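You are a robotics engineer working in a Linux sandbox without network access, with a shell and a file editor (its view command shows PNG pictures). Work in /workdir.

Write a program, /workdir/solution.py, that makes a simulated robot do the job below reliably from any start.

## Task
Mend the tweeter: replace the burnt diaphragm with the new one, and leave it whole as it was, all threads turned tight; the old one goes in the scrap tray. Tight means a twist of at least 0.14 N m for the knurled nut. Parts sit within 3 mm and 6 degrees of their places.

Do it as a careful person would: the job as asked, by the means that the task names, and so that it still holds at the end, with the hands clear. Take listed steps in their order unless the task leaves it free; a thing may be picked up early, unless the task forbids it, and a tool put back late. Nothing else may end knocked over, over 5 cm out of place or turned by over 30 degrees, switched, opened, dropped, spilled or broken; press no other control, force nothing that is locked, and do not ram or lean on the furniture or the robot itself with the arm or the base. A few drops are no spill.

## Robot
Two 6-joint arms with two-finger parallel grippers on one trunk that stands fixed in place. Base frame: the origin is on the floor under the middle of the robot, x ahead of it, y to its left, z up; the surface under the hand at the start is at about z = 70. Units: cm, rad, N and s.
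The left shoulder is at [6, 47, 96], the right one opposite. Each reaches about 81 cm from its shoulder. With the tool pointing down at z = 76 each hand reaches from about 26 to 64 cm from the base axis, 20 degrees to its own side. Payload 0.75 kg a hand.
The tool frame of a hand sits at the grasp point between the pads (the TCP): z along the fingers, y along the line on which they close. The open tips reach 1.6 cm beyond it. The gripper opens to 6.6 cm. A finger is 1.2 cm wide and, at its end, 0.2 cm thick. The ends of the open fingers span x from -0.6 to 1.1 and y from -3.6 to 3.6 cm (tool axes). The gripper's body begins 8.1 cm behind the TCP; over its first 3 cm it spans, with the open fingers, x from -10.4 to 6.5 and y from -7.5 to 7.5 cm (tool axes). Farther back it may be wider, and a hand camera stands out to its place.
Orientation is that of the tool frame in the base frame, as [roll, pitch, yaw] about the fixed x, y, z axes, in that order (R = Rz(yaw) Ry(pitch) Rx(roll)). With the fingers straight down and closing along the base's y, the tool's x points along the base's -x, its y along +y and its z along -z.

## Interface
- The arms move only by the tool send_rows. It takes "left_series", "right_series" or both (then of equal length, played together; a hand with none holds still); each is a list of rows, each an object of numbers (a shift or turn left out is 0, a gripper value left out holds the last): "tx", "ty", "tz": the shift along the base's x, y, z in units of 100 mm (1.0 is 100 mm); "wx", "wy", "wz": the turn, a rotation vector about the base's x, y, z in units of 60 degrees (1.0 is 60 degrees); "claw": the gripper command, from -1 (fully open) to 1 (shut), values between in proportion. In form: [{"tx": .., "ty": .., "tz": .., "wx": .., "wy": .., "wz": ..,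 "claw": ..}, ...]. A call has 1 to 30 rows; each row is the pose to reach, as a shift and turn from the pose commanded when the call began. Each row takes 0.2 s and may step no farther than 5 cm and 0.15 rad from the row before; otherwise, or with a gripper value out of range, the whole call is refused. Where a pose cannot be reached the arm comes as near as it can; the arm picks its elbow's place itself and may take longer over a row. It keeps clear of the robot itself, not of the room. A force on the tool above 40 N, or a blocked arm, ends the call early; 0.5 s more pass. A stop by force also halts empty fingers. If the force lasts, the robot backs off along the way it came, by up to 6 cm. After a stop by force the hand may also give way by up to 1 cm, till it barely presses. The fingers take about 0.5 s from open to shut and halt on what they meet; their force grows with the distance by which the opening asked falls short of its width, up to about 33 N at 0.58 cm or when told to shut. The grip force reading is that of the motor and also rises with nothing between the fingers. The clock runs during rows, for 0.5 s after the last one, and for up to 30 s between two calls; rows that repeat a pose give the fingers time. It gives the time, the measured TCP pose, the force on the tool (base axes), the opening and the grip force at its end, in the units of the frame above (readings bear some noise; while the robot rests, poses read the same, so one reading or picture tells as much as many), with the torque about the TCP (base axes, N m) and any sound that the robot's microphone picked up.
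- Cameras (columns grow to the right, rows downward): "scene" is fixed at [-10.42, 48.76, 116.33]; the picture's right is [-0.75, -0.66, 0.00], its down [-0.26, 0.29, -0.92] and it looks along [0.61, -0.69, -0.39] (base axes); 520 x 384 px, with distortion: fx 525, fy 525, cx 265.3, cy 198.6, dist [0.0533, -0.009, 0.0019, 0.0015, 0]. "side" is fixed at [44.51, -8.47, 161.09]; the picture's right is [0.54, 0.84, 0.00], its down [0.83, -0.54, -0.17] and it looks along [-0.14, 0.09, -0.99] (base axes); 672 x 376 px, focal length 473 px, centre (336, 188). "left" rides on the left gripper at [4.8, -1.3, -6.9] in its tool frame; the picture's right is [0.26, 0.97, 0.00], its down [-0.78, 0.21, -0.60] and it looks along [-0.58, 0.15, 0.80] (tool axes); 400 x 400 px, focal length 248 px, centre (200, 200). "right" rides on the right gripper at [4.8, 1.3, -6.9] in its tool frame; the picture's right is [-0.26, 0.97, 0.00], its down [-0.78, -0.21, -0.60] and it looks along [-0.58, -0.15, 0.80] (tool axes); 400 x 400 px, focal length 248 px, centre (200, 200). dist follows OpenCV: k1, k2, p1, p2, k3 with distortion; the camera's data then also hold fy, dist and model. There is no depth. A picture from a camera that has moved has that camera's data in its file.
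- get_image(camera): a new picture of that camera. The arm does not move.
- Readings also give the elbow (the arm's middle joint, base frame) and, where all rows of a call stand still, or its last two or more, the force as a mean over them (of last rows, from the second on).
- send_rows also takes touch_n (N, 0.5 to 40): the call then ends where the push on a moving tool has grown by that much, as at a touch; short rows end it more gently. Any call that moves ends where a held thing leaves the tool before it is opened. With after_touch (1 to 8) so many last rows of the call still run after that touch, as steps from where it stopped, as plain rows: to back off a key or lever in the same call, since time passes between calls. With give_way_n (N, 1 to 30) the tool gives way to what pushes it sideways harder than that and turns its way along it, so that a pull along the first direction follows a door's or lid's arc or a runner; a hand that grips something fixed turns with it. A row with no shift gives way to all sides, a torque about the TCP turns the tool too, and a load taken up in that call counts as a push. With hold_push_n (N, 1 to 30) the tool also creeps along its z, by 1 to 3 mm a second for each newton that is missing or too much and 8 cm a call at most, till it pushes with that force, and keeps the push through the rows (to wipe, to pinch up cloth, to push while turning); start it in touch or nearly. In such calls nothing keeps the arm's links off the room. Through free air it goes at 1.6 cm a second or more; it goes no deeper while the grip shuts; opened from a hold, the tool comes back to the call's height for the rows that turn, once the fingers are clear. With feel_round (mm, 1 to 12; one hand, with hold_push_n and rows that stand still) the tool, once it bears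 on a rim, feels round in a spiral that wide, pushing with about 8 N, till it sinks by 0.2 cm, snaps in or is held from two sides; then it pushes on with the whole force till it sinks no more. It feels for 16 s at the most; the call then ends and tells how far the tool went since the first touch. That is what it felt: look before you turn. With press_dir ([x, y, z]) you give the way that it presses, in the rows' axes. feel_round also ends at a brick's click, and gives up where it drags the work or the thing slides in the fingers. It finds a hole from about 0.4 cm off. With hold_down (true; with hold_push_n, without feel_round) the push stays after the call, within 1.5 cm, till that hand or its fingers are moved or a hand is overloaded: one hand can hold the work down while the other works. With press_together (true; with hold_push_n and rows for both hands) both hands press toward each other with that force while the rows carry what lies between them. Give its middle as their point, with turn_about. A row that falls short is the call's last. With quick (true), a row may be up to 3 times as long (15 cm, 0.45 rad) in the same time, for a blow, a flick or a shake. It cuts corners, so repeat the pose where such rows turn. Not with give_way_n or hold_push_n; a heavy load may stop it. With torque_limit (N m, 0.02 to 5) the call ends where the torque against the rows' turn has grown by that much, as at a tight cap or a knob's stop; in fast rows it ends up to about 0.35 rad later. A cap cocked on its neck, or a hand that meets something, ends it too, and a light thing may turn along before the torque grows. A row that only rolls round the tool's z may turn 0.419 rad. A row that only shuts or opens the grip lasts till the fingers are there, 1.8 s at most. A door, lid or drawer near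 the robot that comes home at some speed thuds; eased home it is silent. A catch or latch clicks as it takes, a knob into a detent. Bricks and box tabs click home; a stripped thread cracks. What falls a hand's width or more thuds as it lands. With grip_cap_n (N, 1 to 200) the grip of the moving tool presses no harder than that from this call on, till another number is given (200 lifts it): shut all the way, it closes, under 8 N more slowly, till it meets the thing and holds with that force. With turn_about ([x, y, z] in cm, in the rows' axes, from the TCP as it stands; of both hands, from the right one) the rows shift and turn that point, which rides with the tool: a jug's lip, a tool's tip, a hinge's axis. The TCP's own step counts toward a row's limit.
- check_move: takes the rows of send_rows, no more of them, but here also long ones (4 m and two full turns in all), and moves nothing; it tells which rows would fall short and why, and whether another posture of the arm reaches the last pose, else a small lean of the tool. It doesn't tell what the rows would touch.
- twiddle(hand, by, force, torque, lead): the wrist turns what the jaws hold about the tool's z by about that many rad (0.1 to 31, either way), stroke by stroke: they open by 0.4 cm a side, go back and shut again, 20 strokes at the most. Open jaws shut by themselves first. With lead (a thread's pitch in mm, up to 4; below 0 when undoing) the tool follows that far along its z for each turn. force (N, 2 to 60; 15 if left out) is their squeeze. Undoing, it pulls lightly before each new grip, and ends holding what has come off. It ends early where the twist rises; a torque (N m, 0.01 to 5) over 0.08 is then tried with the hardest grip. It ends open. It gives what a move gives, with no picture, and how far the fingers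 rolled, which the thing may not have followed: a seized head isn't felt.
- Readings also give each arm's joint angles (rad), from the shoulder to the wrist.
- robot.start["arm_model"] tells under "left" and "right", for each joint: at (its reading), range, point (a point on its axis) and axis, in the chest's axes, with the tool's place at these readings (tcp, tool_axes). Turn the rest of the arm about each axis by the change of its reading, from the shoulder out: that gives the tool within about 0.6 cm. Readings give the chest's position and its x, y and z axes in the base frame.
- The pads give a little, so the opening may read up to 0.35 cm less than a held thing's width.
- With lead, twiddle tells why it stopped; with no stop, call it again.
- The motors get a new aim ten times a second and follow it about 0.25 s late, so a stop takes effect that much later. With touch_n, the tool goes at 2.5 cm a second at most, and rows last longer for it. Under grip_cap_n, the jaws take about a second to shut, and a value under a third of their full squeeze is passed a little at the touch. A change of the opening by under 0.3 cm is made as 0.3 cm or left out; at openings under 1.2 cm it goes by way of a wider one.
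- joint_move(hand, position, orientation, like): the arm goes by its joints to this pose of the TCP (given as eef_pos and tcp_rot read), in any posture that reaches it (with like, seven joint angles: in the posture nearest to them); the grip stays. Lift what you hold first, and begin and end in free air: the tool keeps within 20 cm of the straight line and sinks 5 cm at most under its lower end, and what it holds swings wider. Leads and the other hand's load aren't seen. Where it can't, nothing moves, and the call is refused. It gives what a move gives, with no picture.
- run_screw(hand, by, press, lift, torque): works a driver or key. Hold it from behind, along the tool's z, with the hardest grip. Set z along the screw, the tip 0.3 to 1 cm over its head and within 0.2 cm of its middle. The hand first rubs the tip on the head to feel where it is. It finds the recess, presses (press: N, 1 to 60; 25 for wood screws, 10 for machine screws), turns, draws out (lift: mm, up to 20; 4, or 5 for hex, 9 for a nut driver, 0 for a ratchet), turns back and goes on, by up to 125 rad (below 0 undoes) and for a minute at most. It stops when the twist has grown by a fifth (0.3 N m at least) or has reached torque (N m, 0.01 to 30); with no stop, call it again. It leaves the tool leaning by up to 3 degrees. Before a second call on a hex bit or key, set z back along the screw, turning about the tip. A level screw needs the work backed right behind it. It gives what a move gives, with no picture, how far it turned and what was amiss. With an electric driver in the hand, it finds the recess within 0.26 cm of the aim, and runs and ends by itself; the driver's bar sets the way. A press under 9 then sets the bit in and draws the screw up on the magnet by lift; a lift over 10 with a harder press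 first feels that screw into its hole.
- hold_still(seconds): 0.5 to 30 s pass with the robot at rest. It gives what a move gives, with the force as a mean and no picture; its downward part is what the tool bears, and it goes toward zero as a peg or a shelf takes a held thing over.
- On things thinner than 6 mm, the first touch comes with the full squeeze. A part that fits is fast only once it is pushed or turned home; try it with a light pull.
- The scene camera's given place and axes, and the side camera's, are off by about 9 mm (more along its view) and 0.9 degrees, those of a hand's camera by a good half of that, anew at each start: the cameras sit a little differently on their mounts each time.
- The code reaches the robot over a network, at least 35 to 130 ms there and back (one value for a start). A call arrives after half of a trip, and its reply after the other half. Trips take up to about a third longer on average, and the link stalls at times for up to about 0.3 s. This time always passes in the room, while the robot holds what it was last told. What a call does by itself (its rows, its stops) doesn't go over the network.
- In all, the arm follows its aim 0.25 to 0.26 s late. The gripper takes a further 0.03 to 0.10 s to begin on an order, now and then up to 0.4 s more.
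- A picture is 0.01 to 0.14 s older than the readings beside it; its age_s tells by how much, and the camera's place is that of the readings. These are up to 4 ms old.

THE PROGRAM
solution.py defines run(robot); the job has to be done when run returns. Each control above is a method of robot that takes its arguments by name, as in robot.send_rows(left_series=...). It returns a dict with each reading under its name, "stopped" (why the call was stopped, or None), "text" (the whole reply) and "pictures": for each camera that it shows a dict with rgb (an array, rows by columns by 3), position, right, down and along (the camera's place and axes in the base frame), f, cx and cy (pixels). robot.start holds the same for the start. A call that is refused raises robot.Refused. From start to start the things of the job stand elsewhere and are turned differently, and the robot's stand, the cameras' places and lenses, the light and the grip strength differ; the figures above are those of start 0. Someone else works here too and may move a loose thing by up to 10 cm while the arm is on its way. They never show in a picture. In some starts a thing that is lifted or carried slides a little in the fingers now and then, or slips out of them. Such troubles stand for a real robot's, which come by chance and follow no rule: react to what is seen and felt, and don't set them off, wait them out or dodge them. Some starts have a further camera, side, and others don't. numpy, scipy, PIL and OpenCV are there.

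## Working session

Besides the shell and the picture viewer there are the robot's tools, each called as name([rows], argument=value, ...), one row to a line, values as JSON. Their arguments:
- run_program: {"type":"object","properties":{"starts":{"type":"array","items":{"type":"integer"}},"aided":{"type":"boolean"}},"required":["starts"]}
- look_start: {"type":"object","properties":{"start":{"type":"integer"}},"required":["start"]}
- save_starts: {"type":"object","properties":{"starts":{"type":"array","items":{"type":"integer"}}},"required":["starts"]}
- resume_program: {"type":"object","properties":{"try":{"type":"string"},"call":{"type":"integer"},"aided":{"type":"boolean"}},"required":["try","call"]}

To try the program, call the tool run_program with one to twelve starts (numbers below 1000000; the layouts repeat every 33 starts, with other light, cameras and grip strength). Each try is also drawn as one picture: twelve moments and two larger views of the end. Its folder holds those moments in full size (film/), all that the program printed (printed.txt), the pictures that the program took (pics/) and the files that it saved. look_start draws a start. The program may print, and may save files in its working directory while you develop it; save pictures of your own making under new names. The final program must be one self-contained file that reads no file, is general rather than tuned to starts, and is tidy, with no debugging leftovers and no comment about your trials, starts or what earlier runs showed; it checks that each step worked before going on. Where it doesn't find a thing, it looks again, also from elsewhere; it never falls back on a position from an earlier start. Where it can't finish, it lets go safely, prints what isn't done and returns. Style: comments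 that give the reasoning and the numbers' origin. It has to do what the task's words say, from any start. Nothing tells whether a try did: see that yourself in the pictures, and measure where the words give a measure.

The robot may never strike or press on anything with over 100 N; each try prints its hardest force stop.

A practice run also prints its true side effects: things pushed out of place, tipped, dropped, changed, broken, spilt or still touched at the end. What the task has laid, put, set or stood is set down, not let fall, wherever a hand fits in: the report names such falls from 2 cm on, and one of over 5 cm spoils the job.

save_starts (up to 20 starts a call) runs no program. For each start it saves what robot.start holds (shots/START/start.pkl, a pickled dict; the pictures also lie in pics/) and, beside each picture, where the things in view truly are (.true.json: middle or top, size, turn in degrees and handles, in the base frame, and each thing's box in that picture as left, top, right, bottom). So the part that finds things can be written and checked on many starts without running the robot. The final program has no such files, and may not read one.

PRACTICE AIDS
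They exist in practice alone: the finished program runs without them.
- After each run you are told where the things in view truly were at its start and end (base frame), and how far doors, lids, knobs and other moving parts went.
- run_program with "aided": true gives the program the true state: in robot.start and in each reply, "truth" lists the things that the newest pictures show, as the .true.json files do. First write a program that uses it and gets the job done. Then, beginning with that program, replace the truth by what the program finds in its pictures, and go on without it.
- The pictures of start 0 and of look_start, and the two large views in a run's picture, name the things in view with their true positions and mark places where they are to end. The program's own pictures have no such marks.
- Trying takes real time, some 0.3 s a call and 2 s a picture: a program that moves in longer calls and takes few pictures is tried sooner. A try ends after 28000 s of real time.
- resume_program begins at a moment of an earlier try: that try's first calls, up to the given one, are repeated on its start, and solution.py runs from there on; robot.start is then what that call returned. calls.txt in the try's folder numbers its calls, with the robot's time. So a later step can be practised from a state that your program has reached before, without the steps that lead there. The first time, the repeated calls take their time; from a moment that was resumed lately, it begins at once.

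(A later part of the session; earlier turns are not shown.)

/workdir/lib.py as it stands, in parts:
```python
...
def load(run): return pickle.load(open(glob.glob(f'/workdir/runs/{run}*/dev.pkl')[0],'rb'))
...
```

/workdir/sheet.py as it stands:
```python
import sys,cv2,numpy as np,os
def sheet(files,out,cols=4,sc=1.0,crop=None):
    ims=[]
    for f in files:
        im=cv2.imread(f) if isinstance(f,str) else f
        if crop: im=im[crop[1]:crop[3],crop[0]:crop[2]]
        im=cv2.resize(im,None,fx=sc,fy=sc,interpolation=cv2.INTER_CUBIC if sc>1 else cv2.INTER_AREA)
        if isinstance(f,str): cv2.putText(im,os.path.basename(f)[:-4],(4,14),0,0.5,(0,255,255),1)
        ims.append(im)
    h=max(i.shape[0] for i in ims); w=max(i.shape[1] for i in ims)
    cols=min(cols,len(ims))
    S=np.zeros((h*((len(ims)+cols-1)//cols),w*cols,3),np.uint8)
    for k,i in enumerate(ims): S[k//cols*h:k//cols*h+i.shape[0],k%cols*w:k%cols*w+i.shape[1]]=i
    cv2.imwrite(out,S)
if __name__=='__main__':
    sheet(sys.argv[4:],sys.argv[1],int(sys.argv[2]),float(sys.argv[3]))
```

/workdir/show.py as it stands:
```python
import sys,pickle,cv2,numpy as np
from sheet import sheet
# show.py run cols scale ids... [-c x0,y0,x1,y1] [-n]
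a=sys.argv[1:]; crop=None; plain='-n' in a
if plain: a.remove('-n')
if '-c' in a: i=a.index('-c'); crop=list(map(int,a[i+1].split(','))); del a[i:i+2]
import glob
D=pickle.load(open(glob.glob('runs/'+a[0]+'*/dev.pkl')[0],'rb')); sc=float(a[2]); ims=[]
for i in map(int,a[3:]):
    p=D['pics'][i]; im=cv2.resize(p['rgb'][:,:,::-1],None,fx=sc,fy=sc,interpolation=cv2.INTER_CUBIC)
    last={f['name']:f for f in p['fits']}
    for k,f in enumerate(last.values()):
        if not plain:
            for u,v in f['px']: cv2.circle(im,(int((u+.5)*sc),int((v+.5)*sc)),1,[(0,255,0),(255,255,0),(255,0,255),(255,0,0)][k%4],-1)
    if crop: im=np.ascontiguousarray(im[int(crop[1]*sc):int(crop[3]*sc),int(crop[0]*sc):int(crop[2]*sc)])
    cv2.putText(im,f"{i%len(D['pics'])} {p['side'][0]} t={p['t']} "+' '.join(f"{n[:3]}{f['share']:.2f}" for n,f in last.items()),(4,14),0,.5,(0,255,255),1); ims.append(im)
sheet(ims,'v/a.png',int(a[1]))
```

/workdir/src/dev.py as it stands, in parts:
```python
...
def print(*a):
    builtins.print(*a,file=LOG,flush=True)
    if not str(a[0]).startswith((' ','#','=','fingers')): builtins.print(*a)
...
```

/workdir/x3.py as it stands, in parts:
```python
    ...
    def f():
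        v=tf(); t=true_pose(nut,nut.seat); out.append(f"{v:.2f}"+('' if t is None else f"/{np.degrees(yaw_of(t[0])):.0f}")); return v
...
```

```bash
cd /workdir && grep -n "checkpoint" runs/027_start16/log.txt; awk '/checkpoint 8/{f=1} f' runs/027_start16/log.txt | grep -v "magnet" | cut -c1-200 | head -90
```

```text
1:=== checkpoint 0 at call 0 t=None
20:=== checkpoint 1 at call 32 t=40.9
64:=== checkpoint 2 at call 80 t=134.3
115:=== checkpoint 3 at call 191 t=304.2
133:=== checkpoint 4 at call 215 t=341.6
189:=== checkpoint 5 at call 382 t=538.8
218:=== checkpoint 6 at call 409 t=570.5
247:=== checkpoint 7 at call 435 t=598.5
298:=== checkpoint 8 at call 489 t=699.7
365:=== checkpoint 9 at call 597 t=844.5
652:=== checkpoint 10 at call 1072 t=1370.9
=== checkpoint 8 at call 489 t=699.7
 #489 t=699.7 PLAN left nut on the studs: left grasp yaw -90 lean 0 -> [0.   3.   5.63] y30.0 t0.0 on the studs
   #491 t=705.8 reset moved [ 0.12 -0.49 -0.01] tool [-8.49 32.31 26.33] w6.59 g0.1 F[-3.9, 4.1, -1.8] M[-0.07, -0.09, 0.02] lag[  3   4 -15  -4   3   5]
   #493 t=711.1 pic 76 left nut (aside) 0.08/52 0.21/47 NOT SEEN at [-9.26 14.28 -0.15] y-0.1 t0.0  true [-7.4  6.6  0. ] y-121 t0
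Looking again: the left nut is not where it was.
   #496 t=716.1 pic 77 left nut (aside) 0.94/52 [-7.22  6.68  0.01] y-0.0 t0.1 d[ 0.03 -0.07  0.01]  true [-7.4  6.6  0. ] y-121 t0
 #496 t=716.1 PLAN left nut on the studs: left grasp yaw -0 lean 0 -> [0.   3.   5.63] y-60.0 t0.0 on the studs
   #498 t=718.6 pic 78 left nut (aside) 0.98/52 [-7.08  6.74 -0.25] y0.0 t0.4 d[ 0.14  0.06 -0.25]  true [-7.4  6.6  0. ] y-121 t0
   #515 t=735.8 settle False calls 16 miss mm [-1.4  0.7 -2.7] deg [ 0.  -0.4 -0. ]
   #516 t=735.8 pic 79 left nut (aside) 0.98/52 [-7.03  6.71 -0.26] y0.0 t0.2 d[ 0.05 -0.03 -0.02]  true [-7.4  6.6  0. ] y-121 t0
   #532 t=751.6 settle False calls 16 miss mm [-1.   0.7 -2.8] deg [-0.  -0.7  0. ]
   #533 t=752.8 shut tool [-6.91  6.58  2.07] w2.04 g33.2 F[-3.4, 4.6, 4.7] M[-0.18, -0.06, 0.0] lag[-1 -5  0 -4 -3  4]
   #534 t=754.4 push to [-6.91  6.58  3.27] tool [-7.16  7.09  2.13] w2.04 g33.3 F[2.6, -4.9, -3.3] M[-0.17, -0.08, 0.04] lag[  0 -48   7  -1  -3   3]
   #535 t=754.4 pic 80 left nut (in the hand) 0.97/37 [-7.36  7.31 -0.17] y-0.0 t2.3 d[-0.04  0.16  0.03]  true [-7.6  7.2  0.1] y-121 t2
 #535 t=754.4 PLAN left nut on the studs: left grasp yaw -0 lean 0 -> [0.   3.   5.63] y-60.0 t0.0 on the studs
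   #537 t=758.5 pic 81 left nut (in the hand) 0.95/37 [-0.72  3.59  6.48] y-59.1 t1.6 d[ 0.01 -0.01 -0.01]  true [-0.8  3.6  6.6] y179 t2
   #540 t=762.0 settle True calls 3 miss mm [-0.8  0.1  1.7] deg [ 0.5  0.4 -0.1]
   #541 t=762.0 pic 82 left nut (in the hand) 0.97/38 [-0.04  3.03  7.21] y-59.5 t7.1 d[-0.08  0.13  0.02]  true [-0.15  3.    7.3 ] y-180 t8
   #547 t=768.2 settle True calls 6 miss mm [-0.4  0.4  1.3] deg [-0.  -0.1 -0.3]
   #548 t=768.2 pic 83 left nut (in the hand) 1.00/37 [0.01 2.99 7.24] y-59.5 t0.5 d[-0.    0.    0.02]  true [-0.15  3.    7.3 ] y-180 t1
   #550 t=770.2 settle True calls 2 miss mm [ 0.5 -0.1  0.9] deg [ 0.5  0.1 -0.6]
   #551 t=772.0 sink 0.91 tool [-0.09  2.94  8.79] w2.04 g33.2 F[-1.5, 3.2, 3.0] M[-0.15, -0.2, -0.01] lag[-2  5 -6  2  7  0]
   #552 t=772.0 pic 84 left nut (in the hand) 0.95/37 [0.02 3.04 6.51] y-59.3 t0.5 d[-0.    0.    0.01]  true [-0.15  3.    6.5 ] y-180 t1
   #553 t=773.6 push to [-0.15  2.9   8.11] tool [-0.06  2.89  8.3 ] w2.04 g33.0 F[-8.6, 12.5, 7.3] M[-0.21, -0.01, 0.03] lag[ -1   3 -10  -1  -9  -9]
   #554 t=773.6 pic 85 left nut (in the hand) 1.00/38 [0.06 2.98 6.03] y-59.7 t0.5 d[ 0.01 -0.02 -0.01]  true [-0.05  3.    6.1 ] y-180 t0
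   #555 t=776.3 roll 2.843 tool [-0.4   3.27  7.98] w2.07 g32.7 F[-15.5, 20.5, 10.7] M[0.2, 0.06, 0.01] lag[ -2  -3  -9   0 -29  -7] nut [-0.05  3.    6.  ] y22 t0
   #557 t=781.2 roll -2.843 tool [-0.18  3.53  7.91] w3.37 g0.0 F[-0.6, 1.2, 0.1] M[0.1, 0.08, -0.02] lag[  3 -25  -8  -1  -2   7] nut [0. 3. 6.] y22 t0
   #560 t=784.3 settle True calls 3 miss mm [-0.4 -1.3  1.9] deg [ 0.4 -0.4 -0.4]
   #562 t=786.3 roll -2.843 tool [-0.2   3.09  7.9 ] w2.07 g32.9 F[3.0, -7.0, 2.4] M[0.1, 0.29, 0.0] lag[ -5 -26  -5  -6  -3   7] nut [0. 3. 6.] y23 t0
   #563 t=787.3 push to [-0.2   3.09  7.7 ] tool [-0.17  3.07  7.9 ] w2.07 g32.4 F[2.7, -3.7, 14.4] M[0.24, 0.07, -0.01] lag[-2  3 -5 -3 -4  1]
   #564 t=791.9 STOPPED stopped in row 15 (left hand): the torque grew by the amount asked; the commanded pose is now the measured one
   #565 t=792.6 reset moved [-0.  0. -0.] tool [-0.18  3.11  7.78] w2.07 g33.4 F[-0.5, -1.9, 2.8] M[-0.01, -0.1, 0.02] lag[ -2 -28   0  -2  -3  -5]
   #565 t=792.6 roll 2.222 tool [-0.18  3.11  7.78] w2.07 g33.4 F[-0.5, -1.9, 2.8] M[-0.01, -0.1, 0.02] lag[ -2 -28   0  -2  -3  -5] nut [0. 3. 6.] y94 t0
   #567 t=797.2 roll -2.835 tool [-0.13  3.15  7.81] w3.37 g0.0 F[1.5, -3.8, 0.3] M[0.09, 0.05, 0.0] lag[ -1 -25  -5  -2   2  15] nut [0. 3. 6.] y94 t0
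   #568 t=798.2 roll -2.842 tool [-0.19  3.11  7.8 ] w2.04 g33.0 F[1.6, -2.7, 1.4] M[0.11, 0.05, -0.04] lag[ -2 -25  -5  -6   2   8] nut [0.  2.9 6. ] y95 t0
   #569 t=801.5 STOPPED stopped in row 10 (left hand): the torque grew by the amount asked; the commanded pose is now the measured one
   #570 t=802.3 reset moved [-0.    0.    0.01] tool [-0.17  3.18  7.82] w2.04 g33.4 F[0.7, -1.4, 2.0] M[0.02, -0.01, 0.01] lag[ -2 -28   0  -2  -4  -7]
   #570 t=802.3 roll 0.571 tool [-0.17  3.18  7.82] w2.04 g33.4 F[0.7, -1.4, 2.0] M[0.02, -0.01, 0.01] lag[ -2 -28   0  -2  -4  -7] nut [-0.05  3.    5.9 ] y-99 t0
   #572 t=806.2 roll -2.840 tool [-0.13  3.23  7.83] w3.37 g0.1 F[0.6, -1.6, -0.3] M[0.04, -0.01, -0.06] lag[ -1 -26  -3  -2   0  10] nut [-0.05  3.    5.9 ] y-100 t0
   #573 t=807.2 settle True calls 1 miss mm [-1.   0.2  2.1] deg [ 1.1 -0.2 -0.3]
   #575 t=809.1 roll -2.847 tool [-0.12  2.9   7.81] w2.04 g32.6 F[1.0, -2.1, 0.9] M[0.01, 0.17, -0.05] lag[ -6 -27  -2  -4  -4   3] nut [-0.05  3.    5.9 ] y-98 t0
   #576 t=811.3 STOPPED stopped in row 6 (left hand): the torque grew by the amount asked; the commanded pose is now the measured one
   #577 t=812.1 reset moved [-0.    0.    0.01] tool [-0.45  3.07  7.82] w2.04 g33.5 F[0.1, -1.4, 1.6] M[-0.01, -0.11, 0.07] lag[ -2 -28   0  -3  -4  -5]
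   #577 t=812.1 roll -1.052 tool [-0.45  3.07  7.82] w2.04 g33.5 F[0.1, -1.4, 1.6] M[-0.01, -0.11, 0.07] lag[ -2 -28   0  -3  -4  -5] nut [-0.05  3.    5.9 ] y159 t0
   #579 t=815.3 roll -2.840 tool [-0.36  2.9   7.84] w3.33 g0.0 F[4.3, -9.8, 2.5] M[0.0, -0.13, -0.12] lag[ -3 -25  -5  -1  12  10] nut [-0.05  3.    5.9 ] y159 t0
   #580 t=816.3 settle True calls 1 miss mm [-0.4 -0.9  1.6] deg [-0.  -0.1 -0.3]
   #582 t=818.3 roll -2.847 tool [-0.14  2.99  7.82] w2.04 g32.8 F[-2.3, -1.4, 0.3] M[-0.05, -0.11, -0.02] lag[ -5 -25  -7  -7   2   3] nut [-0.05  3.    5.9 ] y161 t0
   #583 t=820.5 STOPPED stopped in row 6 (left hand): the torque grew by the amount asked; the commanded pose is now the measured one
   #584 t=821.4 reset moved [ 0.01 -0.01  0.  ] tool [-0.32  3.05  7.8 ] w2.04 g32.9 F[0.3, -0.3, 2.7] M[-0.13, -0.12, 0.09] lag[ -3 -28  -2  -2  -1  -4]
   #584 t=821.4 roll -1.317 tool [-0.32  3.05  7.8 ] w2.04 g32.9 F[0.3, -0.3, 2.7] M[-0.13, -0.12, 0.09] lag[ -3 -28  -2  -2  -1  -4] nut [-0.05  3.    5.9 ] y74 t0
   #586 t=824.1 roll -2.841 tool [-0.29  3.04  7.81] w3.33 g0.1 F[0.3, 0.1, 0.2] M[-0.07, -0.01, 0.03] lag[ -3 -27  -3   1   1   9] nut [-0.05  3.    5.9 ] y76 t0
   #587 t=825.1 settle True calls 1 miss mm [-0.6 -0.3 -0.2] deg [ 0.   0.6 -0.1]
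   #589 t=827.0 roll -2.845 tool [-0.14  2.9   7.94] w2.04 g32.9 F[-3.0, 0.4, 0.9] M[0.03, 0.04, 0.02] lag[ -5 -29  -1  -6  -3   5] nut [-0.05  3.    5.9 ] y77 t0
   #590 t=831.8 roll 2.833 tool [-0.1   3.04  7.86] w2.04 g32.8 F[-0.9, -1.2, 0.2] M[0.0, 0.05, 0.0] lag[ -4 -25 -10  -3   3 -17] nut [0.1 3.  5.8] y111 t0
   #591 t=835.4 roll -2.836 tool [0.01 3.11 7.84] w3.37 g0.1 F[1.9, -3.0, -0.4] M[0.09, 0.17, -0.02] lag[ -2 -25 -12  -2   5  14] nut [0.1 3.  5.8] y111 t0
   #592 t=836.4 roll -2.845 tool [-0.15  3.    7.84] w2.07 g33.0 F[-3.5, 3.2, -1.7] M[-0.13, -0.05, -0.01] lag[ -4 -25 -12  -8   5   5] nut [0.  3.  5.8] y111 t0
   #593 t=841.5 STOPPED stopped in row 14 (left hand): the torque grew by the amount asked; the commanded pose is now the measured one
   #594 t=842.3 reset moved [-0.    0.01 -0.  ] tool [-0.28  3.27  7.81] w2.07 g32.9 F[-0.2, -2.5, 0.1] M[0.02, 0.03, -0.04] lag[ -2 -28  -1  -2  -3  -5]
   #594 t=842.3 roll 0.051 tool [-0.28  3.27  7.81] w2.07 g32.9 F[-0.2, -2.5, 0.1] M[0.02, 0.03, -0.04] lag[ -2 -28  -1  -2  -3  -5] nut [0.  3.  5.8] y-54 t0
   #597 t=844.5 pic 86 left nut (on the studs) 1.00/51 [0.04 3.   5.76] y-0.0 t0.2 d[ 0.04 -0.    0.13]  true [0.  3.  5.8] y-54 t0
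=== checkpoint 9 at call 597 t=844.5
 #597 t=844.5 PLAN right nut on the studs: right grasp yaw 60 lean 0 -> [ 0.   -3.    5.63] y-0.0 t0.0 on the studs
   #599 t=848.2 reset moved [-0.39  0.1  -0.33] tool [ -8.9  -28.12  26.05] w3.37 g0.1 F[-4.2, -3.6, -2.7] M[0.04, -0.1, 0.04] lag[  3   2 -15   6   3   6]
   #605 t=854.3 settle True calls 2 miss mm [ 0.   0.7 -0.3] deg [ 0.5  0.4 -0.4]
   #606 t=855.3 roll -0.183 tool [-0.09 -2.99  7.6 ] w3.37 g0.1 F[1.8, 3.0, -0.2] M[-0.18, 0.09, 0.04] lag[  0 -26  -4   3  -6   0] nut [ 0.  -3.   5.6] y-39 t0
   #607 t=856.3 roll -0.185 tool [-0.06 -3.03  7.61] w2.07 g33.4 F[3.2, 2.0, 1.3] M[-0.14, 0.23, 0.09] lag[  1 -25  -6   3  -5   2] nut [ 0.  -3.   5.6] y-39 t0
   #608 t=857.3 roll -0.127 tool [-0.06 -3.01  7.61] w2.07 g32.7 F[1.1, -0.5, 1.1] M[0.12, 0.15, 0.32] lag[  0 -25  -6   4  -4  24] nut [ 0.  -3.   5.6] y-42 t0
   #609 t=858.2 roll -0.055 tool [-0.09 -3.03  7.62] w2.07 g33.0 F[-4.9, -9.8, 0.6] M[0.08, -0.22, 0.37] lag[  0 -25  -6   3  -6  32] nut [ 0.  -3.   5.6] y-45 t0
   #610 t=859.2 roll 0.025 tool [-0.1  -3.05  7.62] w2.07 g33.0 F[-0.4, -0.9, 3.3] M[0.0, 0.17, 0.35] lag[  0 -25  -6   3  -7  32] nut [ 0.05 -3.    5.6 ] y-48 t0
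 TWIST right nut right 0.32/-42 0.36/-45 0.35/-48 -> 0.35
   #613 t=861.4 pic 89 right nut (on the studs) 0.88/52 [ 0.04 -2.98  5.56] y-0.0 t0.2 d[ 0.12 -0.02  0.04]  true [ 0.  -3.   5.6] y-49 t0
 #613 t=861.4 PLAN left nut on the studs: left grasp yaw -60 lean 0 -> [0.   3.   5.63] y-0.0 t0.0 on the studs
   #615 t=865.1 reset moved [-0.16 -0.28 -0.3 ] tool [-9.1  32.52 26.29] w3.37 g0.1 F[-3.9, 3.5, -1.5] M[0.04, 0.19, 0.0] lag[  7   5 -15  -9  -2   7]
   #620 t=871.2 settle True calls 3 miss mm [-0.2 -1.3  0.5] deg [0.3 0.4 0.1]
   #623 t=874.6 settle True calls 2 miss mm [-0.4 -0.4 -0.1] deg [-0.9 -0.6  0. ]
   #625 t=875.7 roll 0.149 tool [0.1  3.01 7.84] w3.37 g0.1 F[-5.5, 6.5, 5.5] M[-0.19, -0.02, 0.04] lag[ 0  1 -9 -1  9  0] nut [0.  3.  5.8] y-55 t0
   #626 t=876.8 roll 0.147 tool [-0.07  2.9   7.86] w2.07 g33.6 F[-6.8, 7.2, 5.7] M[-0.19, 0.01, 0.0] lag[-3 -1 -5 -3  5 -2] nut [0.  3.  5.8] y-54 t0
   #627 t=877.8 roll 0.225 tool [-0.08  2.89  7.84] w2.07 g33.2 F[-8.6, 8.3, 6.0] M[-0.09, -0.29, 0.04] lag[-3 -5  3 -4 -3 -4] nut [0.  3.  5.8] y-59 t0
   #628 t=878.8 roll 0.297 tool [-0.08  2.88  7.84] w2.07 g32.7 F[1.5, -4.2, 12.7] M[0.2, 0.14, 0.09] lag[ -4  -5   3  -1  -3 -12] nut [0.  3.  5.8] y-63 t0
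   #629 t=879.9 roll 0.380 tool [-0.1   2.89  7.83] w2.07 g33.3 F[-1.4, -0.2, 11.2] M[0.11, -0.07, 0.04] lag[-4 -5  3 -1 -3 -9] nut [0.  3.  5.8] y-68 t0
   #630 t=881.0 roll 0.462 tool [-0.11  2.88  7.83] w2.07 g32.8 F[-1.3, -1.3, 8.9] M[-0.02, -0.28, 0.0] lag[-5 -2 -4 -1  3 -6] nut [0.  3.  5.8] y-72 t0
   #631 t=882.0 roll 0.538 tool [-0.14  2.87  7.85] w2.07 g33.0 F[-5.3, 3.2, 3.7] M[-0.1, -0.38, 0.07] lag[ -5  -2  -2  -1   1 -10] nut [0.  3.  5.8] y-76 t0
   #632 t=883.1 roll 0.616 tool [-0.17  2.88  7.85] w2.07 g33.0 F[-5.2, 4.5, 4.6] M[-0.11, -0.32, 0.06] lag[ -5  -2  -2  -1   0 -12] nut [0.  3.  5.8] y-81 t0
   #633 t=884.1 roll 0.700 tool [-0.17  2.87  7.85] w2.07 g32.7 F[-8.1, 7.4, 4.0] M[-0.17, -0.33, 0.05] lag[-6 -4  2 -1 -4 -8] nut [0.  3.  5.8] y-86 t0
   #634 t=885.0 roll 0.781 tool [-0.17  2.87  7.84] w2.07 g33.1 F[2.9, -7.5, 11.8] M[0.21, -0.11, 0.04] lag[-6 -4  0 -1 -2 -8] nut [0.  3.  5.8] y-90 t0
   #635 t=886.0 roll 0.858 tool [-0.18  2.88  7.84] w2.07 g33.0 F[1.4, -4.6, 11.9] M[0.22, -0.24, 0.1] lag[ -5  -2  -2  -2   0 -10] nut [0.  3.  5.8] y-94 t0
   #636 t=887.0 roll 0.934 tool [-0.21  2.88  7.83] w2.07 g32.9 F[4.0, -8.6, 11.9] M[0.31, -0.15, 0.1] lag[ -6  -1  -4  -1   1 -15] nut [0.  3.  5.8] y-99 t0
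   #637 t=888.0 roll 1.009 tool [-0.22  2.89  7.84] w2.07 g32.5 F[-3.5, 1.4, 8.9] M[-0.14, -0.26, 0.15] lag[ -6  -1  -5  -1   1 -20] nut [0.  3.  5.8] y-103 t0
   #638 t=889.0 roll 1.092 tool [-0.22  2.9   7.84] w2.07 g33.3 F[0.6, -5.8, 12.2] M[0.21, -0.26, 0.15] lag[ -6  -1  -6   0   1 -16] nut [0.  3.  5.8] y-108 t0
   #639 t=889.9 roll 1.167 tool [-0.22  2.9   7.84] w2.07 g32.9 F[0.5, -5.7, 13.0] M[0.21, -0.31, 0.17] lag[ -7  -1  -6   1   1 -21] nut [-0.05  3.    5.8 ] y-111 t0
```

```bash
cd /workdir && sed -n '1,20p;64,82p' runs/027_start16/log.txt | cut -c1-190; echo ...; sed -n '100,114p;133,188p' runs/027_start16/log.txt | cut -c1-190
```

```text
=== checkpoint 0 at call 0 t=None
   #1 t=1.7 reset moved [-3.12 17.45 -9.03] tool [30.02 29.93 96.4 ] w6.59 g0.0 F[5.3, -4.1, 1.3] M[0.13, 0.11, 0.0] lag[ -2 -30   3   0  -2  -1]
   #2 t=3.1 reset moved [-6.57 -9.47 -4.08] tool [ 29.95 -29.85  96.49] w6.59 g0.0 F[5.5, 4.4, 1.9] M[-0.11, 0.14, -0.01] lag[ -7 -28   4   3  -5  -5]
   #6 t=6.4 pic 1 r magnet 1.00/46 innov mm [0.8 0.  5. ] deg [ 0.9  1.6 -3.7]
   #8 t=8.5 pic 2 r magnet 1.00/60 innov mm [ 2.6 -1.6 -0.6] deg [-0.2 -0.1  0.2]
   #10 t=10.6 pic 3 r magnet 1.00/60 innov mm [-0.8  1.6  1.2] deg [-0.1  0.1  0. ]
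   #12 t=13.5 pic 4 r magnet 1.00/85 innov mm [-0.8  0.3 -0.1] deg [-0.   0.1  0.1]
   #14 t=17.8 pic 5 r magnet 1.00/57 innov mm [0.2 0.  0.2] deg [ 0.1 -0.1 -0. ]
   #16 t=20.3 pic 6 r magnet 1.00/58 innov mm [ 0.3 -0.3  0.2] deg [-0.1  0.  -0.1]
   #16 t=20.3 pic 6 scrap tray (aside) 0.70/43 0.93/41 0.93/41 0.93/41 NOT SEEN at [ 0.  14.5  0. ] y-0.0 t0.0  true [ 1. 15. -0.] y-0 t0
   #16 t=20.3 pic 6 new diaphragm (aside) 0.99/84 [ -4.34 -15.84   0.01] y-52.9 t0.2 d[ 0.16 -0.09  0.01]  true [ -4.4  -15.8   -0.05] y127 t0
   #18 t=23.5 reset moved [-0.09  0.12  0.03] tool [29.93 30.05 96.42] w6.59 g0.1 F[1.2, -1.4, -1.8] M[0.03, 0.04, 0.02] lag[  1 -22  -4  -1   1   0]
   #22 t=26.8 pic 8 l magnet 1.00/57 innov mm [-18.    2.5   6.4] deg [-0.5 -1.7  1.6]
   #24 t=28.9 pic 9 l magnet 1.00/60 innov mm [ 2.6 -0.4 -0.1] deg [0.3 0.2 0.1]
   #26 t=31.1 pic 10 l magnet 1.00/64 innov mm [ 0.1 -3.   1.9] deg [ 0.1  0.1 -0.1]
   #28 t=34.1 pic 11 l magnet 0.97/73 innov mm [ 3.1 -1.1 -0.2] deg [-0.1  0.   0. ]
   #30 t=38.4 pic 12 l magnet 0.96/57 innov mm [-1.9  1.9 -0.5] deg [ 0.1 -0.  -0. ]
   #32 t=40.9 pic 13 l magnet 1.00/58 innov mm [ 0.1 -0.5  0.4] deg [-0.1 -0.1 -0. ]
   #32 t=40.9 pic 13 scrap tray (aside) 1.00/88 [ 1.05 15.02 -0.05] y-0.1 t0.2 d[ 0.05  0.02 -0.05]  true [ 1. 15. -0.] y-0 t0
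=== checkpoint 1 at call 32 t=40.9
=== checkpoint 2 at call 80 t=134.3
 #80 t=134.3 PLAN cover aside: right grasp yaw 90 lean 0 -> [-8.5 -9.5  0. ] y-30.0 t0.0 aside
 #80 t=134.3 PLAN left nut aside: left grasp yaw -90 lean 0 -> [-9.3 14.5  0. ] y-0.0 t0.0 aside
   #82 t=140.7 reset moved [ 0.13 -0.69  0.6 ] tool [-7.61 31.92 26.78] w6.59 g0.0 F[-3.9, 3.1, -2.1] M[-0.12, -0.12, -0.02] lag[  5   3 -15  -3   3   5]
   #84 t=145.5 pic 19 l magnet 1.00/37 innov mm [-2.6  3.8  0.2] deg [ 0.2  0.1 -0.1]
   #85 t=146.6 settle True calls 1 miss mm [-0.4 -1.1  0.5] deg [ 0.  -0.2 -0. ]
   #102 t=163.8 settle False calls 16 miss mm [-2.3 -1.5 -1.9] deg [-0.8 -0.5 -0.1]
   #103 t=163.8 pic 20 l magnet 1.00/36 innov mm [-1.1  0.5  0.3] deg [-0.1 -0.   0.1]
   #119 t=179.6 settle False calls 16 miss mm [-2.  -1.2 -2. ] deg [-0.4 -0.8  0. ]
   #121 t=182.3 roll 2.836 tool [0.67 3.29 7.94] w3.4 g0.0 F[-0.4, 1.0, 2.3] M[0.13, 0.01, 0.02] lag[  3  -9  -5   1  -1 -14] nut [0.  3.  5.6] y-0 t0
   #129 t=190.4 settle False calls 8 miss mm [ 2.6  1.  -0.9] deg [-0.5  0.9  1.1]
   #138 t=199.0 settle False calls 8 miss mm [ 2.1  0.3 -1.2] deg [-0.9  0.4  0.8]
   #147 t=207.9 settle False calls 8 miss mm [ 1.8 -0.7 -1. ] deg [-0.6 -0.1  0.6]
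   #149 t=210.0 roll 2.855 tool [-0.14  3.06  7.93] w2.07 g33.1 F[-0.3, 0.5, 6.0] M[0.02, -0.15, 0.01] lag[ 3 -8 -6  4  2  5] nut [0.  3.  5.6] y-0 t0
   #150 t=213.6 roll -2.837 tool [-0.11  3.07  7.96] w2.07 g32.9 F[0.2, 1.4, 8.8] M[-0.03, 0.03, -0.03] lag[  3 -11   1   3  -6  13] nut [0.  3.  5.7] y-36 t0
   #151 t=218.1 roll 2.838 tool [-0.07  2.96  7.93] w3.33 g0.0 F[3.2, -3.3, 6.1] M[0.03, 0.14, 0.05] lag[  3 -11   1   4   1 -12] nut [0.  3.  5.7] y-35 t0
   #152 t=219.0 roll 2.844 tool [-0.04  2.96  7.91] w2.07 g33.5 F[5.5, -4.9, 7.2] M[0.07, 0.01, -0.02] lag[  3 -11  -1   4   3  -6] nut [0.  3.  5.7] y-37 t0
   #153 t=222.6 roll -2.838 tool [-0.13  2.96  7.96] w2.07 g33.1 F[4.3, -2.7, 5.8] M[-0.01, 0.12, -0.07] lag[ 2 -9 -2  3  2 12] nut [0.  3.  5.7] y-72 t0
   #154 t=226.8 roll 2.838 tool [-0.22  3.03  7.95] w3.37 g0.1 F[-5.5, 9.8, 1.3] M[-0.12, -0.17, 0.01] lag[  2  -8  -4   1  -2 -12] nut [0.  3.  5.7] y-71 t0
...
   #174 t=276.8 roll 2.846 tool [-0.01  2.9   7.97] w2.04 g32.9 F[0.2, 0.0, 5.3] M[0.1, -0.01, -0.02] lag[ 3 -9 -6  0  2 -4] nut [0.05 2.9  6.1 ] y116 t0
   #175 t=280.4 roll -2.841 tool [-0.1   2.82  7.97] w2.04 g33.2 F[-2.0, 4.3, -0.5] M[-0.04, 0.04, 0.02] lag[ 1 -9 -6  1  3  9] nut [-0.1  3.   6.1] y82 t1
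   #176 t=281.3 push to [-0.1   2.82  8.47] tool [-0.18  2.74  8.58] w2.04 g33.0 F[-3.1, 5.5, -1.6] M[-0.1, -0.13, -0.02] lag[  1 -39   5   1 -11  -3]
   #177 t=282.7 push to [-0.18  2.74  9.59] tool [-0.4   2.78  8.93] w2.04 g33.1 F[-1.3, 1.0, -2.9] M[-0.08, -0.07, -0.05] lag[  0 -44 -11   1   7   3]
   #178 t=282.7 pic 21 l magnet 1.00/37 innov mm [ 3.9 -1.9  0.2] deg [-0.2 -0.  -0.3]
   #178 t=282.7 pic 21 left nut (in the hand) 0.26/34 0.88/40 0.88/40 0.90/40 0.69/42 0.85/40 [-0.36  3.09  7.04] y-159.9 t0.7 d[-0.3   0.29 -0.01]  true [-0.3  3.   7.1] y82 t2
 #178 t=282.7 PLAN cover aside: right grasp yaw 90 lean 0 -> [-8.5 -9.5  0. ] y-30.0 t0.0 aside
 #178 t=282.7 PLAN left nut aside: left grasp yaw 110 lean 0 -> [-9.3 14.5  0. ] y-0.0 t0.0 aside
   #181 t=293.2 pic 22 left nut (in the hand) 0.93/40 [-10.03  14.69   2.73] y-0.5 t2.6 d[-0.01  0.04  0.04]  true [-10.64  15.19   2.9 ] y-119 t2
   #184 t=296.9 settle True calls 3 miss mm [-2.4 -0.3  1.8] deg [ 0.1  0.1 -0.4]
   #185 t=298.1 push to [-9.47 15.06  4.18] tool [-9.57 15.16  3.69] w2.04 g33.1 F[-0.4, 0.9, 3.4] M[0.17, 0.07, -0.01] lag[ 8  0 -5 -4 -2 10]
   #186 t=299.3 push to [-9.47 15.06  2.68] tool [-9.69 15.42  2.18] w2.04 g32.9 F[-3.0, 3.6, 11.3] M[0.29, 0.04, 0.1] lag[  3   2  -7  -1 -11  -3]
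   #187 t=300.2 push to [-9.47 15.06  2.36] tool [-9.39 14.92  2.31] w2.04 g33.2 F[-0.9, 0.1, -3.7] M[0.19, 0.09, -0.02] lag[  1 -38 -12   2  -1   0]
   #188 t=301.6 push to [-9.47 15.06  1.61] tool [-9.34 14.89  2.17] w2.04 g33.0 F[-3.7, 6.4, 31.0] M[0.6, 0.13, -0.05] lag[  3  27  -6  -1 -11   5]
   #191 t=304.2 pic 23 left nut (aside) 0.88/52 [-9.26 14.28 -0.15] y-0.1 t0.3 d[-0.09 -0.03 -0.15]  true [-9.94 14.88  0.  ] y-120 t0
=== checkpoint 4 at call 215 t=341.6
 #215 t=341.6 PLAN burnt diaphragm in the tray: left grasp yaw -90 lean 5 -> [ 1.05 15.02  0.35] y-0.1 t0.0 in the tray
   #217 t=345.5 reset moved [ 0.03 -0.49  0.32] tool [-7.64 32.18 26.66] w3.33 g0.0 F[-4.6, 3.9, -2.4] M[-0.12, -0.11, -0.03] lag[  5   4 -15  -4   5   3]
   #219 t=347.7 pic 29 l magnet 1.00/33 innov mm [-4.7  0.8 -1.3] deg [ 0.1  0.2 -0.6]
   #219 t=347.7 pic 29 scrap tray (aside) 1.00/81 [ 1.27 14.99 -0.22] y-0.8 t0.2 d[ 0.22 -0.03 -0.16]  true [ 1.16 14.98 -0.  ] y-1 t0
   #221 t=351.3 pic 30 l magnet 0.91/77 innov mm [0.1 3.1 0. ] deg [-0.1 -0.1  0.2]
   #226 t=356.3 settle True calls 5 miss mm [-0.4  0.3  2.5] deg [ 0.6 -0.5 -0.2]
   #243 t=374.0 settle False calls 16 miss mm [-0.8  2.5 -4.1] deg [-0.  -0.1  0.3]
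   #244 t=374.0 pic 31 l magnet 0.95/44 innov mm [-1.1  1.   0.2] deg [-0.2 -0.  -0.1]
   #260 t=389.7 settle False calls 16 miss mm [-0.1  2.2 -4.2] deg [ 0.2 -0.1  0.3]
 #261 t=391.3 PLAN burnt diaphragm in the tray: left grasp yaw 90 lean 5 -> [ 1.27 14.99  0.18] y179.2 t0.0 in the tray
   #263 t=395.9 pic 32 l magnet 1.00/32 innov mm [-0.8 -0.7  0.2] deg [-0.1  0.  -0.1]
   #263 t=395.9 pic 32 scrap tray (aside) 0.99/82 [ 1.2  15.04 -0.18] y-0.7 t0.3 d[-0.07  0.06  0.04]  true [ 1.26 14.98 -0.  ] y-1 t0
   #265 t=399.7 pic 33 l magnet 0.97/76 innov mm [ 3.3 -1.7  0.2] deg [-0.1 -0.3  0.3]
   #267 t=402.0 settle True calls 2 miss mm [-0.7  1.2  3.2] deg [ 0.3  0.3 -0.3]
   #284 t=419.6 settle False calls 16 miss mm [-2.6  2.8 -4.3] deg [0.4 0.3 1.2]
   #285 t=419.6 pic 34 l magnet 0.88/60 innov mm [-0.2 -0.1 -0. ] deg [0.2 0.1 0. ]
   #301 t=435.4 settle False calls 16 miss mm [-3.3  3.  -4.1] deg [ 0.8  0.2 -0.5]
 #302 t=437.0 PLAN burnt diaphragm in the tray: right grasp yaw 90 lean 0 -> [-9.3  6.5  0. ] y-0.0 t0.0 aside
   #304 t=443.5 reset moved [-0.15  0.25 -0.07] tool [ -8.66 -27.9   26.43] w5.92 g0.0 F[-0.9, -1.2, 0.8] M[0.06, -0.19, 0.04] lag[ 3  4 -5  4  7  1]
   #306 t=448.3 pic 35 r magnet 1.00/77 innov mm [-0.9  1.2  0.2] deg [ 0.  -0.1  0.1]
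   #310 t=453.3 settle True calls 3 miss mm [0.4 0.7 0.1] deg [ 0.2 -0.5  0.2]
   #311 t=453.3 pic 36 r magnet 0.91/54 innov mm [-0.4  0.6  0.1] deg [0. 0. 0.]
   #312 t=454.6 shut tool [-0.05  0.27  5.1 ] w4.66 g33.0 F[1.9, 1.4, -0.8] M[-0.11, 0.09, -0.01] lag[  2 -26 -10  -1   0   3]
   #313 t=457.8 push to [-0.05  0.27  9.6 ] tool [0.04 0.38 9.48] w4.66 g32.7 F[2.5, 3.9, -3.0] M[0.17, -0.1, 0.01] lag[  1 -53 -12   1   5   2]
   #314 t=457.8 pic 37 r magnet 1.00/62 innov mm [ 0.1 -0.  -0.3] deg [-0.  0.  0.]
   #314 t=457.8 pic 37 burnt diaphragm (in the hand) 0.99/70 [0.06 0.16 7.61] y0.1 t0.2 d[0.02 0.06 0.06]  true [0.1  0.2  7.55] y-0 t0
 #314 t=457.8 PLAN burnt diaphragm in the tray: right grasp yaw 90 lean 0 -> [-9.3  6.5  0. ] y-0.0 t0.0 aside
   #316 t=462.9 pic 38 burnt diaphragm (in the hand) 0.96/70 [-9.29  6.49  3.46] y-0.3 t0.3 d[-0.   -0.    0.01]  true [-9.29  6.66  3.45] y-1 t0
   #317 t=464.1 push to [-9.3   6.72  4.29] tool [-9.21  6.9   4.5 ] w4.66 g33.0 F[-2.8, -5.6, 2.5] M[-0.19, 0.1, 0.01] lag[  0  -3 -13   4  -3  -6]
   #318 t=465.4 push to [-9.3   6.72  3.5 ] tool [-9.37  6.59  3.11] w4.66 g32.4 F[-0.6, 0.1, 2.7] M[-0.18, 0.13, 0.03] lag[  0 -13   8   4  -7  -6]
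   #319 t=466.6 push to [-9.3   6.72  2.33] tool [-9.45  6.46  2.01] w4.66 g33.1 F[-5.2, -10.1, 3.0] M[-0.16, 0.11, 0.06] lag[  0 -10  -6   4 -13  -7]
   #320 t=467.8 push to [-9.3   6.72  1.58] tool [-9.29  6.74  1.88] w4.66 g33.0 F[-4.4, -10.7, 8.4] M[0.01, 0.22, 0.1] lag[  0  -1  -2   4 -14  -3]
   #323 t=470.6 pic 39 burnt diaphragm (aside) 0.95/84 [-9.35  6.52  0.03] y0.2 t0.2 d[-0.06  0.01  0.03]  true [-9.29  6.66 -0.05] y-0 t0
 #323 t=470.6 PLAN burnt diaphragm in the tray: left grasp yaw -90 lean 0 -> [ 1.2  15.04  0.22] y-0.7 t0.0 in the tray
   #325 t=476.4 reset moved [ 0.53 -0.41  1.12] tool [-8.36 32.23 26.5 ] w5.99 g0.0 F[-3.6, 3.7, -1.4] M[-0.15, -0.09, -0.01] lag[  5   3 -16  -7   3   9]
   #327 t=478.6 pic 40 l magnet 0.95/44 innov mm [-1.7  0.8 -1.8] deg [ 0.2  0.2 -0.5]
   #327 t=478.6 pic 40 scrap tray (aside) 1.00/81 [ 1.29 14.97 -0.32] y-0.9 t0.2 d[ 0.09 -0.08 -0.14]  true [ 1.26 15.08 -0.  ] y-1 t0
   #329 t=484.0 pic 41 burnt diaphragm (aside) 0.44/84 0.96/84 0.36/84 0.94/84 [-9.18  6.14 -0.16] y-0.4 t0.1 d[ 0.17 -0.38 -0.19]  true [-9.29  6.66 -0.05] y-0 t0
   #331 t=485.1 pic 42 burnt diaphragm (aside) 0.93/84 [-9.18  6.15 -0.17] y-0.4 t0.1 d[ 0.    0.01 -0.02]  true [-9.29  6.66 -0.05] y-0 t0
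   #348 t=502.3 settle False calls 16 miss mm [-1.5 -0.3 -3.3] deg [ 0.2 -0.   0.1]
   #349 t=502.3 pic 43 burnt diaphragm (aside) 0.94/84 [-9.14  6.15 -0.16] y-0.4 t0.1 d[0.04 0.01 0.01]  true [-9.19  6.66 -0.05] y-0 t0
   #365 t=518.1 settle False calls 16 miss mm [-1.2 -0.1 -2.9] deg [ 0.1 -0.   0.1]
   #366 t=519.3 shut tool [-9.    5.89  2.04] w4.66 g32.9 F[-3.7, 3.4, 7.6] M[-0.12, -0.22, -0.06] lag[-3 -2  0  0 -4  4]
   #367 t=520.9 push to [-9.    5.89  3.24] tool [-9.24  6.59  2.11] w4.66 g32.7 F[3.8, -8.1, -3.7] M[-0.19, -0.13, -0.02] lag[  0 -41   1  -2   7   7]
   #368 t=520.9 pic 44 burnt diaphragm (in the hand) 0.95/74 [-9.12  6.83 -0.08] y-2.1 t1.4 d[ 0.15 -0.06  0.01]  true [-9.17  7.36  0.05] y-2 t1
 #368 t=520.9 PLAN burnt diaphragm in the tray: left grasp yaw -92 lean 0 -> [ 1.29 14.97  0.08] y-0.9 t0.0 in the tray
   #370 t=524.5 pic 45 scrap tray (aside) 0.95/41 [ 1.24 14.68 -0.31] y-1.1 t0.4 d[-0.05 -0.29  0.01]  true [ 1.26 14.98 -0.  ] y-1 t0
   #372 t=526.2 pic 46 burnt diaphragm (in the hand) 0.96/74 [ 0.75 15.38  2.37] y-0.8 t1.2 d[-0.  0.  0.]  true [ 0.67 15.69  2.55] y-1 t1
   #374 t=528.5 settle True calls 2 miss mm [ 1.8 -1.1  4.8] deg [-0.7 -0.4 -0.1]
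   #375 t=529.7 push to [ 1.13 14.75  4.29] tool [ 0.9  15.02  3.7 ] w4.66 g32.9 F[0.5, -0.8, 2.2] M[0.14, 0.08, -0.01] lag[-6 -4 -4  2  2 -2]
   #376 t=530.9 push to [ 1.13 14.75  2.77] tool [ 1.06 14.82  2.4 ] w4.66 g33.0 F[-5.9, 5.0, 3.9] M[0.14, 0.09, -0.04] lag[ -3  -6  -6   0 -12   2]
   #377 t=532.0 push to [ 1.13 14.75  2.02] tool [ 1.09 14.8   2.39] w4.66 g32.3 F[-2.2, 2.0, 20.4] M[0.19, 0.71, -0.14] lag[ -2  10   9  -2 -24   7]
   #380 t=535.3 pic 47 burnt diaphragm (in the tray) 0.95/84 [ 1.12 15.06  0.18] y-1.1 t0.1 d[-0.12  0.04  0.1 ]  true [ 1.07 15.48  0.35] y-1 t0
   #382 t=538.8 pic 48 l magnet 1.00/45 innov mm [-0.2  0.5 -0.1] deg [-0. -0.  0.]
   #382 t=538.8 pic 48 scrap tray (aside) 0.97/86 [ 1.12 15.   -0.3 ] y-0.8 t0.2 d[-0.12  0.32  0.  ]  true [ 1.06 15.08 -0.  ] y-1 t0
```

```bash
cd /workdir && cat > an6.py <<'E'
import pickle,glob,sys,numpy as np
np.set_printoptions(precision=2,suppress=True,linewidth=200)
for r in sys.argv[1:]:
  for d in sorted(glob.glob(f'runs/{r}*/dev.pkl')):
    D=pickle.load(open(d,'rb'))
    for side in ('right','left'):
        P=[(i,p) for i,p in enumerate(D['pics']) if p['side']==side]
        if not P: continue
        out=[]
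        for i,p in P:
            fs=[f for f in p['fits'] if f['name']=='<lambda>']
            if fs: out.append(f"p{i} w{p['width']:.1f} "+'/'.join(f"{f['share']:.2f}" for f in fs)+f" n{fs[0]['count']}")
        s=P[-1][1]['state']
        print(d.split('/')[1],side[0],' '.join(out),'| mount deg',np.degrees(s[10:13]),'cm',s[13:16])
E
python3 an6.py 027 023; python3 show.py 027_start16 2 1.6 7 8 0 1
```

```text
027_start0 r p0 w2.6 0.25/0.83/0.83 n72 p1 w6.6 0.96/0.96/0.96 n72 | mount deg [-0.13  0.34 -0.34] cm [ 0.18  0.37 -0.34]
027_start0 l p7 w2.6 0.68/0.90/0.90 n72 p8 w6.6 0.93/0.93/0.93 n69 | mount deg [ 0.04  0.16 -0.26] cm [-0.07  0.2   0.7 ]
027_start10 r p0 w2.6 0.31/0.36/0.71 n72 p1 w6.6 0.90/0.90/0.90 n72 | mount deg [-0.21 -0.41 -0.06] cm [ 1.17  0.05 -0.31]
027_start10 l p7 w2.6 0.25/0.82/0.82 n72 p8 w6.6 0.92/0.92/0.92 n72 | mount deg [0.66 0.   0.09] cm [-0.06 -0.57 -0.51]
027_start16 r p0 w2.6 0.19/0.71/0.71 n72 p1 w6.6 0.99/0.99/0.99 n72 | mount deg [ 0.19 -0.22  0.3 ] cm [ 0.91  0.19 -0.75]
027_start16 l p7 w2.6 0.90/0.90/0.90 n72 p8 w6.6 0.36/0.36/0.36 n72 p9 w6.6 0.39/0.39/0.39 n72 p10 w3.3 0.81/0.81/0.82 n72 | mount deg [0.32 0.53 0.68] cm [ 0.07 -0.03 -0.02]
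027_start20 r p0 w2.6 0.40/0.83/0.83 n72 p1 w6.6 0.99/1.00/1.00 n72 | mount deg [-0.1   0.01 -0.37] cm [0.23 0.16 0.18]
027_start20 l p7 w2.6 0.96/0.94/0.94 n72 p8 w6.6 0.86/0.88/0.88 n72 | mount deg [ 0.31 -0.18  0.24] cm [ 0.32  0.08 -0.41]
027_start21 r p0 w2.6 0.21/0.75/0.75 n72 p1 w6.6 0.96/0.96/0.96 n71 | mount deg [ 0.21  0.02 -0.36] cm [ 0.27 -0.13  0.15]
027_start21 l p7 w2.6 0.25/0.18/0.89 n72 p8 w6.6 0.94/0.94/0.94 n68 | mount deg [-0.58  0.16 -0.26] cm [0.43 0.88 0.02]
027_start25 r p0 w2.6 0.29/0.81/0.81 n72 p1 w6.6 1.00/1.00/1.00 n72 p3 w2.6 0.86/0.86/0.86 n72 p4 w6.6 0.90/0.92/0.92 n72 | mount deg [ 0.21  0.01 -0.48] cm [0.75 0.14 0.11]
027_start25 l p10 w2.6 0.53/0.81/0.81 n72 p11 w6.6 0.92/0.92/0.92 n72 | mount deg [0.2  0.19 0.12] cm [ 0.11  0.36 -0.8 ]
027_start26 r p0 w2.6 0.38/0.71/0.72 n72 p1 w6.6 0.90/0.91/0.91 n70 | mount deg [ 0.18 -0.07  0.08] cm [-0.35  0.14  0.43]
027_start26 l p7 w2.6 0.15/0.78/0.79 n72 p8 w6.6 0.90/0.90/0.90 n69 | mount deg [-0.12  0.1   0.22] cm [-0.2  -0.67  0.55]
027_start27 r p0 w2.6 0.88/0.88/0.88 n72 p1 w6.6 0.99/0.99/0.99 n72 | mount deg [-0.19  0.36  0.3 ] cm [ 0.15 -0.14 -0.16]
027_start27 l p7 w2.6 0.26/0.82/0.82 n72 p8 w6.6 0.90/0.90/0.90 n71 | mount deg [-0.18 -0.25  0.24] cm [-0.5  -0.23 -0.18]
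027_start29 r p0 w2.6 0.40/0.90/0.90 n72 p1 w6.6 1.00/0.99/0.99 n72 | mount deg [ 0.09  0.12 -0.2 ] cm [ 0.19 -0.24 -0.48]
027_start29 l p7 w2.6 0.47/0.89/0.89 n72 p8 w6.6 1.00/1.00/1.00 n70 | mount deg [-0.06 -0.29 -0.36] cm [-0.18  0.46 -0.14]
027_start32 r p0 w2.6 0.44/0.86/0.86 n72 p1 w6.6 0.96/0.96/0.96 n68 | mount deg [ 0.27  0.12 -0.48] cm [-0.46 -0.26  0.68]
027_start32 l p7 w2.6 0.14/0.51/0.89 n72 p8 w6.6 0.90/0.90/0.90 n71 | mount deg [ 0.21 -0.1  -0.27] cm [ 0.54 -0.73  0.43]
027_start4 r p0 w2.6 0.29/0.75/0.75 n72 p1 w6.6 0.94/0.94/0.94 n72 p2 w2.6 0.89/0.89/0.89 n72 p3 w6.6 0.86/0.86/0.86 n72 | mount deg [-0.2   0.43  0.38] cm [ 0.43 -0.09  0.05]
027_start4 l p9 w2.6 0.42/0.93/0.93 n72 p10 w6.6 0.92/0.92/0.92 n71 | mount deg [ 0.29 -0.03 -0.03] cm [ 0.21 -0.05  0.44]
027_start9 r p0 w2.6 0.29/0.76/0.76 n72 p1 w6.6 0.99/0.99/0.99 n69 | mount deg [-0.2  -0.25 -0.68] cm [-0.54  0.4   0.46]
027_start9 l p7 w2.6 0.38/0.85/0.85 n72 p8 w6.6 0.99/0.99/0.99 n70 | mount deg [ 0.73  0.25 -0.21] cm [-0.42  0.2   0.41]
023_start10 r p0 w2.6 0.31/0.38/0.71 n72 p1 w6.6 0.89/0.89/0.89 n72 | mount deg [-0.24 -0.4  -0.12] cm [ 1.17  0.05 -0.31]
023_start10 l p7 w2.6 0.24/0.79/0.79 n72 p8 w6.6 0.92/0.92/0.92 n72 | mount deg [0.63 0.03 0.05] cm [-0.06 -0.57 -0.51]
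023_start12 r p0 w2.6 0.26/0.85/0.85 n72 p1 w6.6 0.99/0.99/0.99 n72 | mount deg [0.13 0.17 0.07] cm [0.51 0.05 0.22]
023_start12 l p7 w2.6 0.38/0.88/0.88 n72 p8 w6.6 0.94/0.94/0.94 n72 | mount deg [ 0.28 -0.54  0.52] cm [-0.35 -0.02 -0.16]
023_start17 r p0 w2.6 0.35/0.68/0.68 n72 p1 w6.6 0.90/0.90/0.79 n72 p2 w6.6 0.96/0.96/0.96 n72 | mount deg [-0.21 -0.12  0.56] cm [ 0.28 -0.13 -0.82]
023_start17 l p7 w2.6 0.26/0.88/0.88 n72 p8 w6.6 0.99/0.99/0.99 n71 | mount deg [-0.4  -0.46  0.08] cm [-0.21  0.24 -0.21]
023_start19 r p0 w2.6 0.12/0.92/0.92 n72 p1 w6.6 0.93/0.93/0.93 n68 | mount deg [-0.45  0.53  0.35] cm [-0.89 -0.05  0.31]
023_start19 l p7 w2.6 0.97/0.97/0.97 n72 p8 w6.6 0.96/0.96/0.96 n72 | mount deg [-0.12  0.02 -0.11] cm [-0.08 -0.13  0.09]
023_start2 r p0 w2.6 0.94/0.92/0.93 n72 p1 w6.6 0.90/0.90/0.90 n70 | mount deg [-0.44  0.41  0.03] cm [-0.32 -0.21  0.28]
023_start2 l p7 w2.6 0.90/0.90/0.90 n72 p8 w6.6 0.99/0.99/0.99 n69 | mount deg [ 0.47 -0.24 -0.24] cm [-0.51  0.07  0.44]
023_start22 r p0 w2.6 0.50/0.53/0.72 n72 p1 w6.6 0.96/0.96/0.96 n68 | mount deg [0.48 0.49 0.11] cm [0.14 0.01 1.07]
023_start22 l p7 w2.6 0.29/0.78/0.79 n72 p8 w6.6 0.90/0.90/0.90 n72 | mount deg [ 0.25 -0.32 -0.24] cm [ 0.49 -0.63 -0.53]
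023_start23 r p0 w2.6 0.38/0.97/0.97 n72 p1 w6.6 0.83/0.83/0.83 n72 | mount deg [ 0.22 -0.22 -0.38] cm [ 0.43  0.25 -0.48]
023_start23 l p7 w2.6 0.35/0.88/0.88 n72 p8 w6.6 0.99/0.99/0.99 n71 | mount deg [ 0.32 -0.03 -0.34] cm [-0.26  0.17  0.02]
023_start28 r p0 w2.6 0.43/0.76/0.76 n72 p1 w6.6 0.93/0.93/0.93 n72 | mount deg [-0.02  0.1  -0.33] cm [ 0.51  0.05 -0.76]
023_start28 l p7 w2.6 0.96/0.96/0.96 n72 p8 w6.6 0.93/0.92/0.93 n72 | mount deg [ 0.28 -0.42  0.17] cm [ 0.   -0.1  -0.32]
023_start30 r p0 w2.6 0.88/0.88/0.88 n72 p1 w6.6 0.93/0.93/0.93 n72 | mount deg [ 0.26 -0.13 -0.14] cm [ 0.31  0.05 -0.43]
023_start30 l p7 w2.6 0.39/0.90/0.92 n72 p8 w6.6 0.92/0.92/0.92 n71 p9 w2.6 0.81/0.81/0.81 n72 p10 w6.6 0.92/0.93/0.93 n71 | mount deg [ 0.38 -0.33  0.08] cm [-0.35 -0.13  0.21]
023_start31 r p0 w2.6 0.88/0.88/0.88 n72 p1 w6.6 0.96/0.96/0.96 n72 | mount deg [ 0.06 -0.09 -0.14] cm [ 0.03 -0.12 -0.54]
023_start31 l p7 w2.6 0.40/0.85/0.85 n72 p8 w6.6 0.94/0.94/0.94 n72 | mount deg [ 0.23  0.22 -0.68] cm [-0.21 -0.23 -0.07]
023_start6 r p0 w2.6 0.18/0.94/0.94 n72 p1 w6.6 0.93/0.93/0.93 n67 | mount deg [-0.4  -0.43  0.23] cm [-1.12 -0.02  0.4 ]
023_start6 l p7 w2.6 0.61/0.93/0.93 n72 p8 w6.6 0.93/0.93/0.93 n69 | mount deg [-0.1  -0.24  0.17] cm [-0.05 -0.07  0.64]
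023_start8 r p0 w2.6 0.42/0.90/0.90 n72 p1 w6.6 0.97/0.99/0.99 n71 | mount deg [-0.42 -0.12 -0.37] cm [ 0.37 -0.34 -0.26]
023_start8 l p7 w2.6 0.31/0.92/0.92 n72 p8 w6.6 0.93/0.93/0.93 n71 | mount deg [-0.05  0.07 -0.1 ] cm [-0.15 -0.27  0.42]
```

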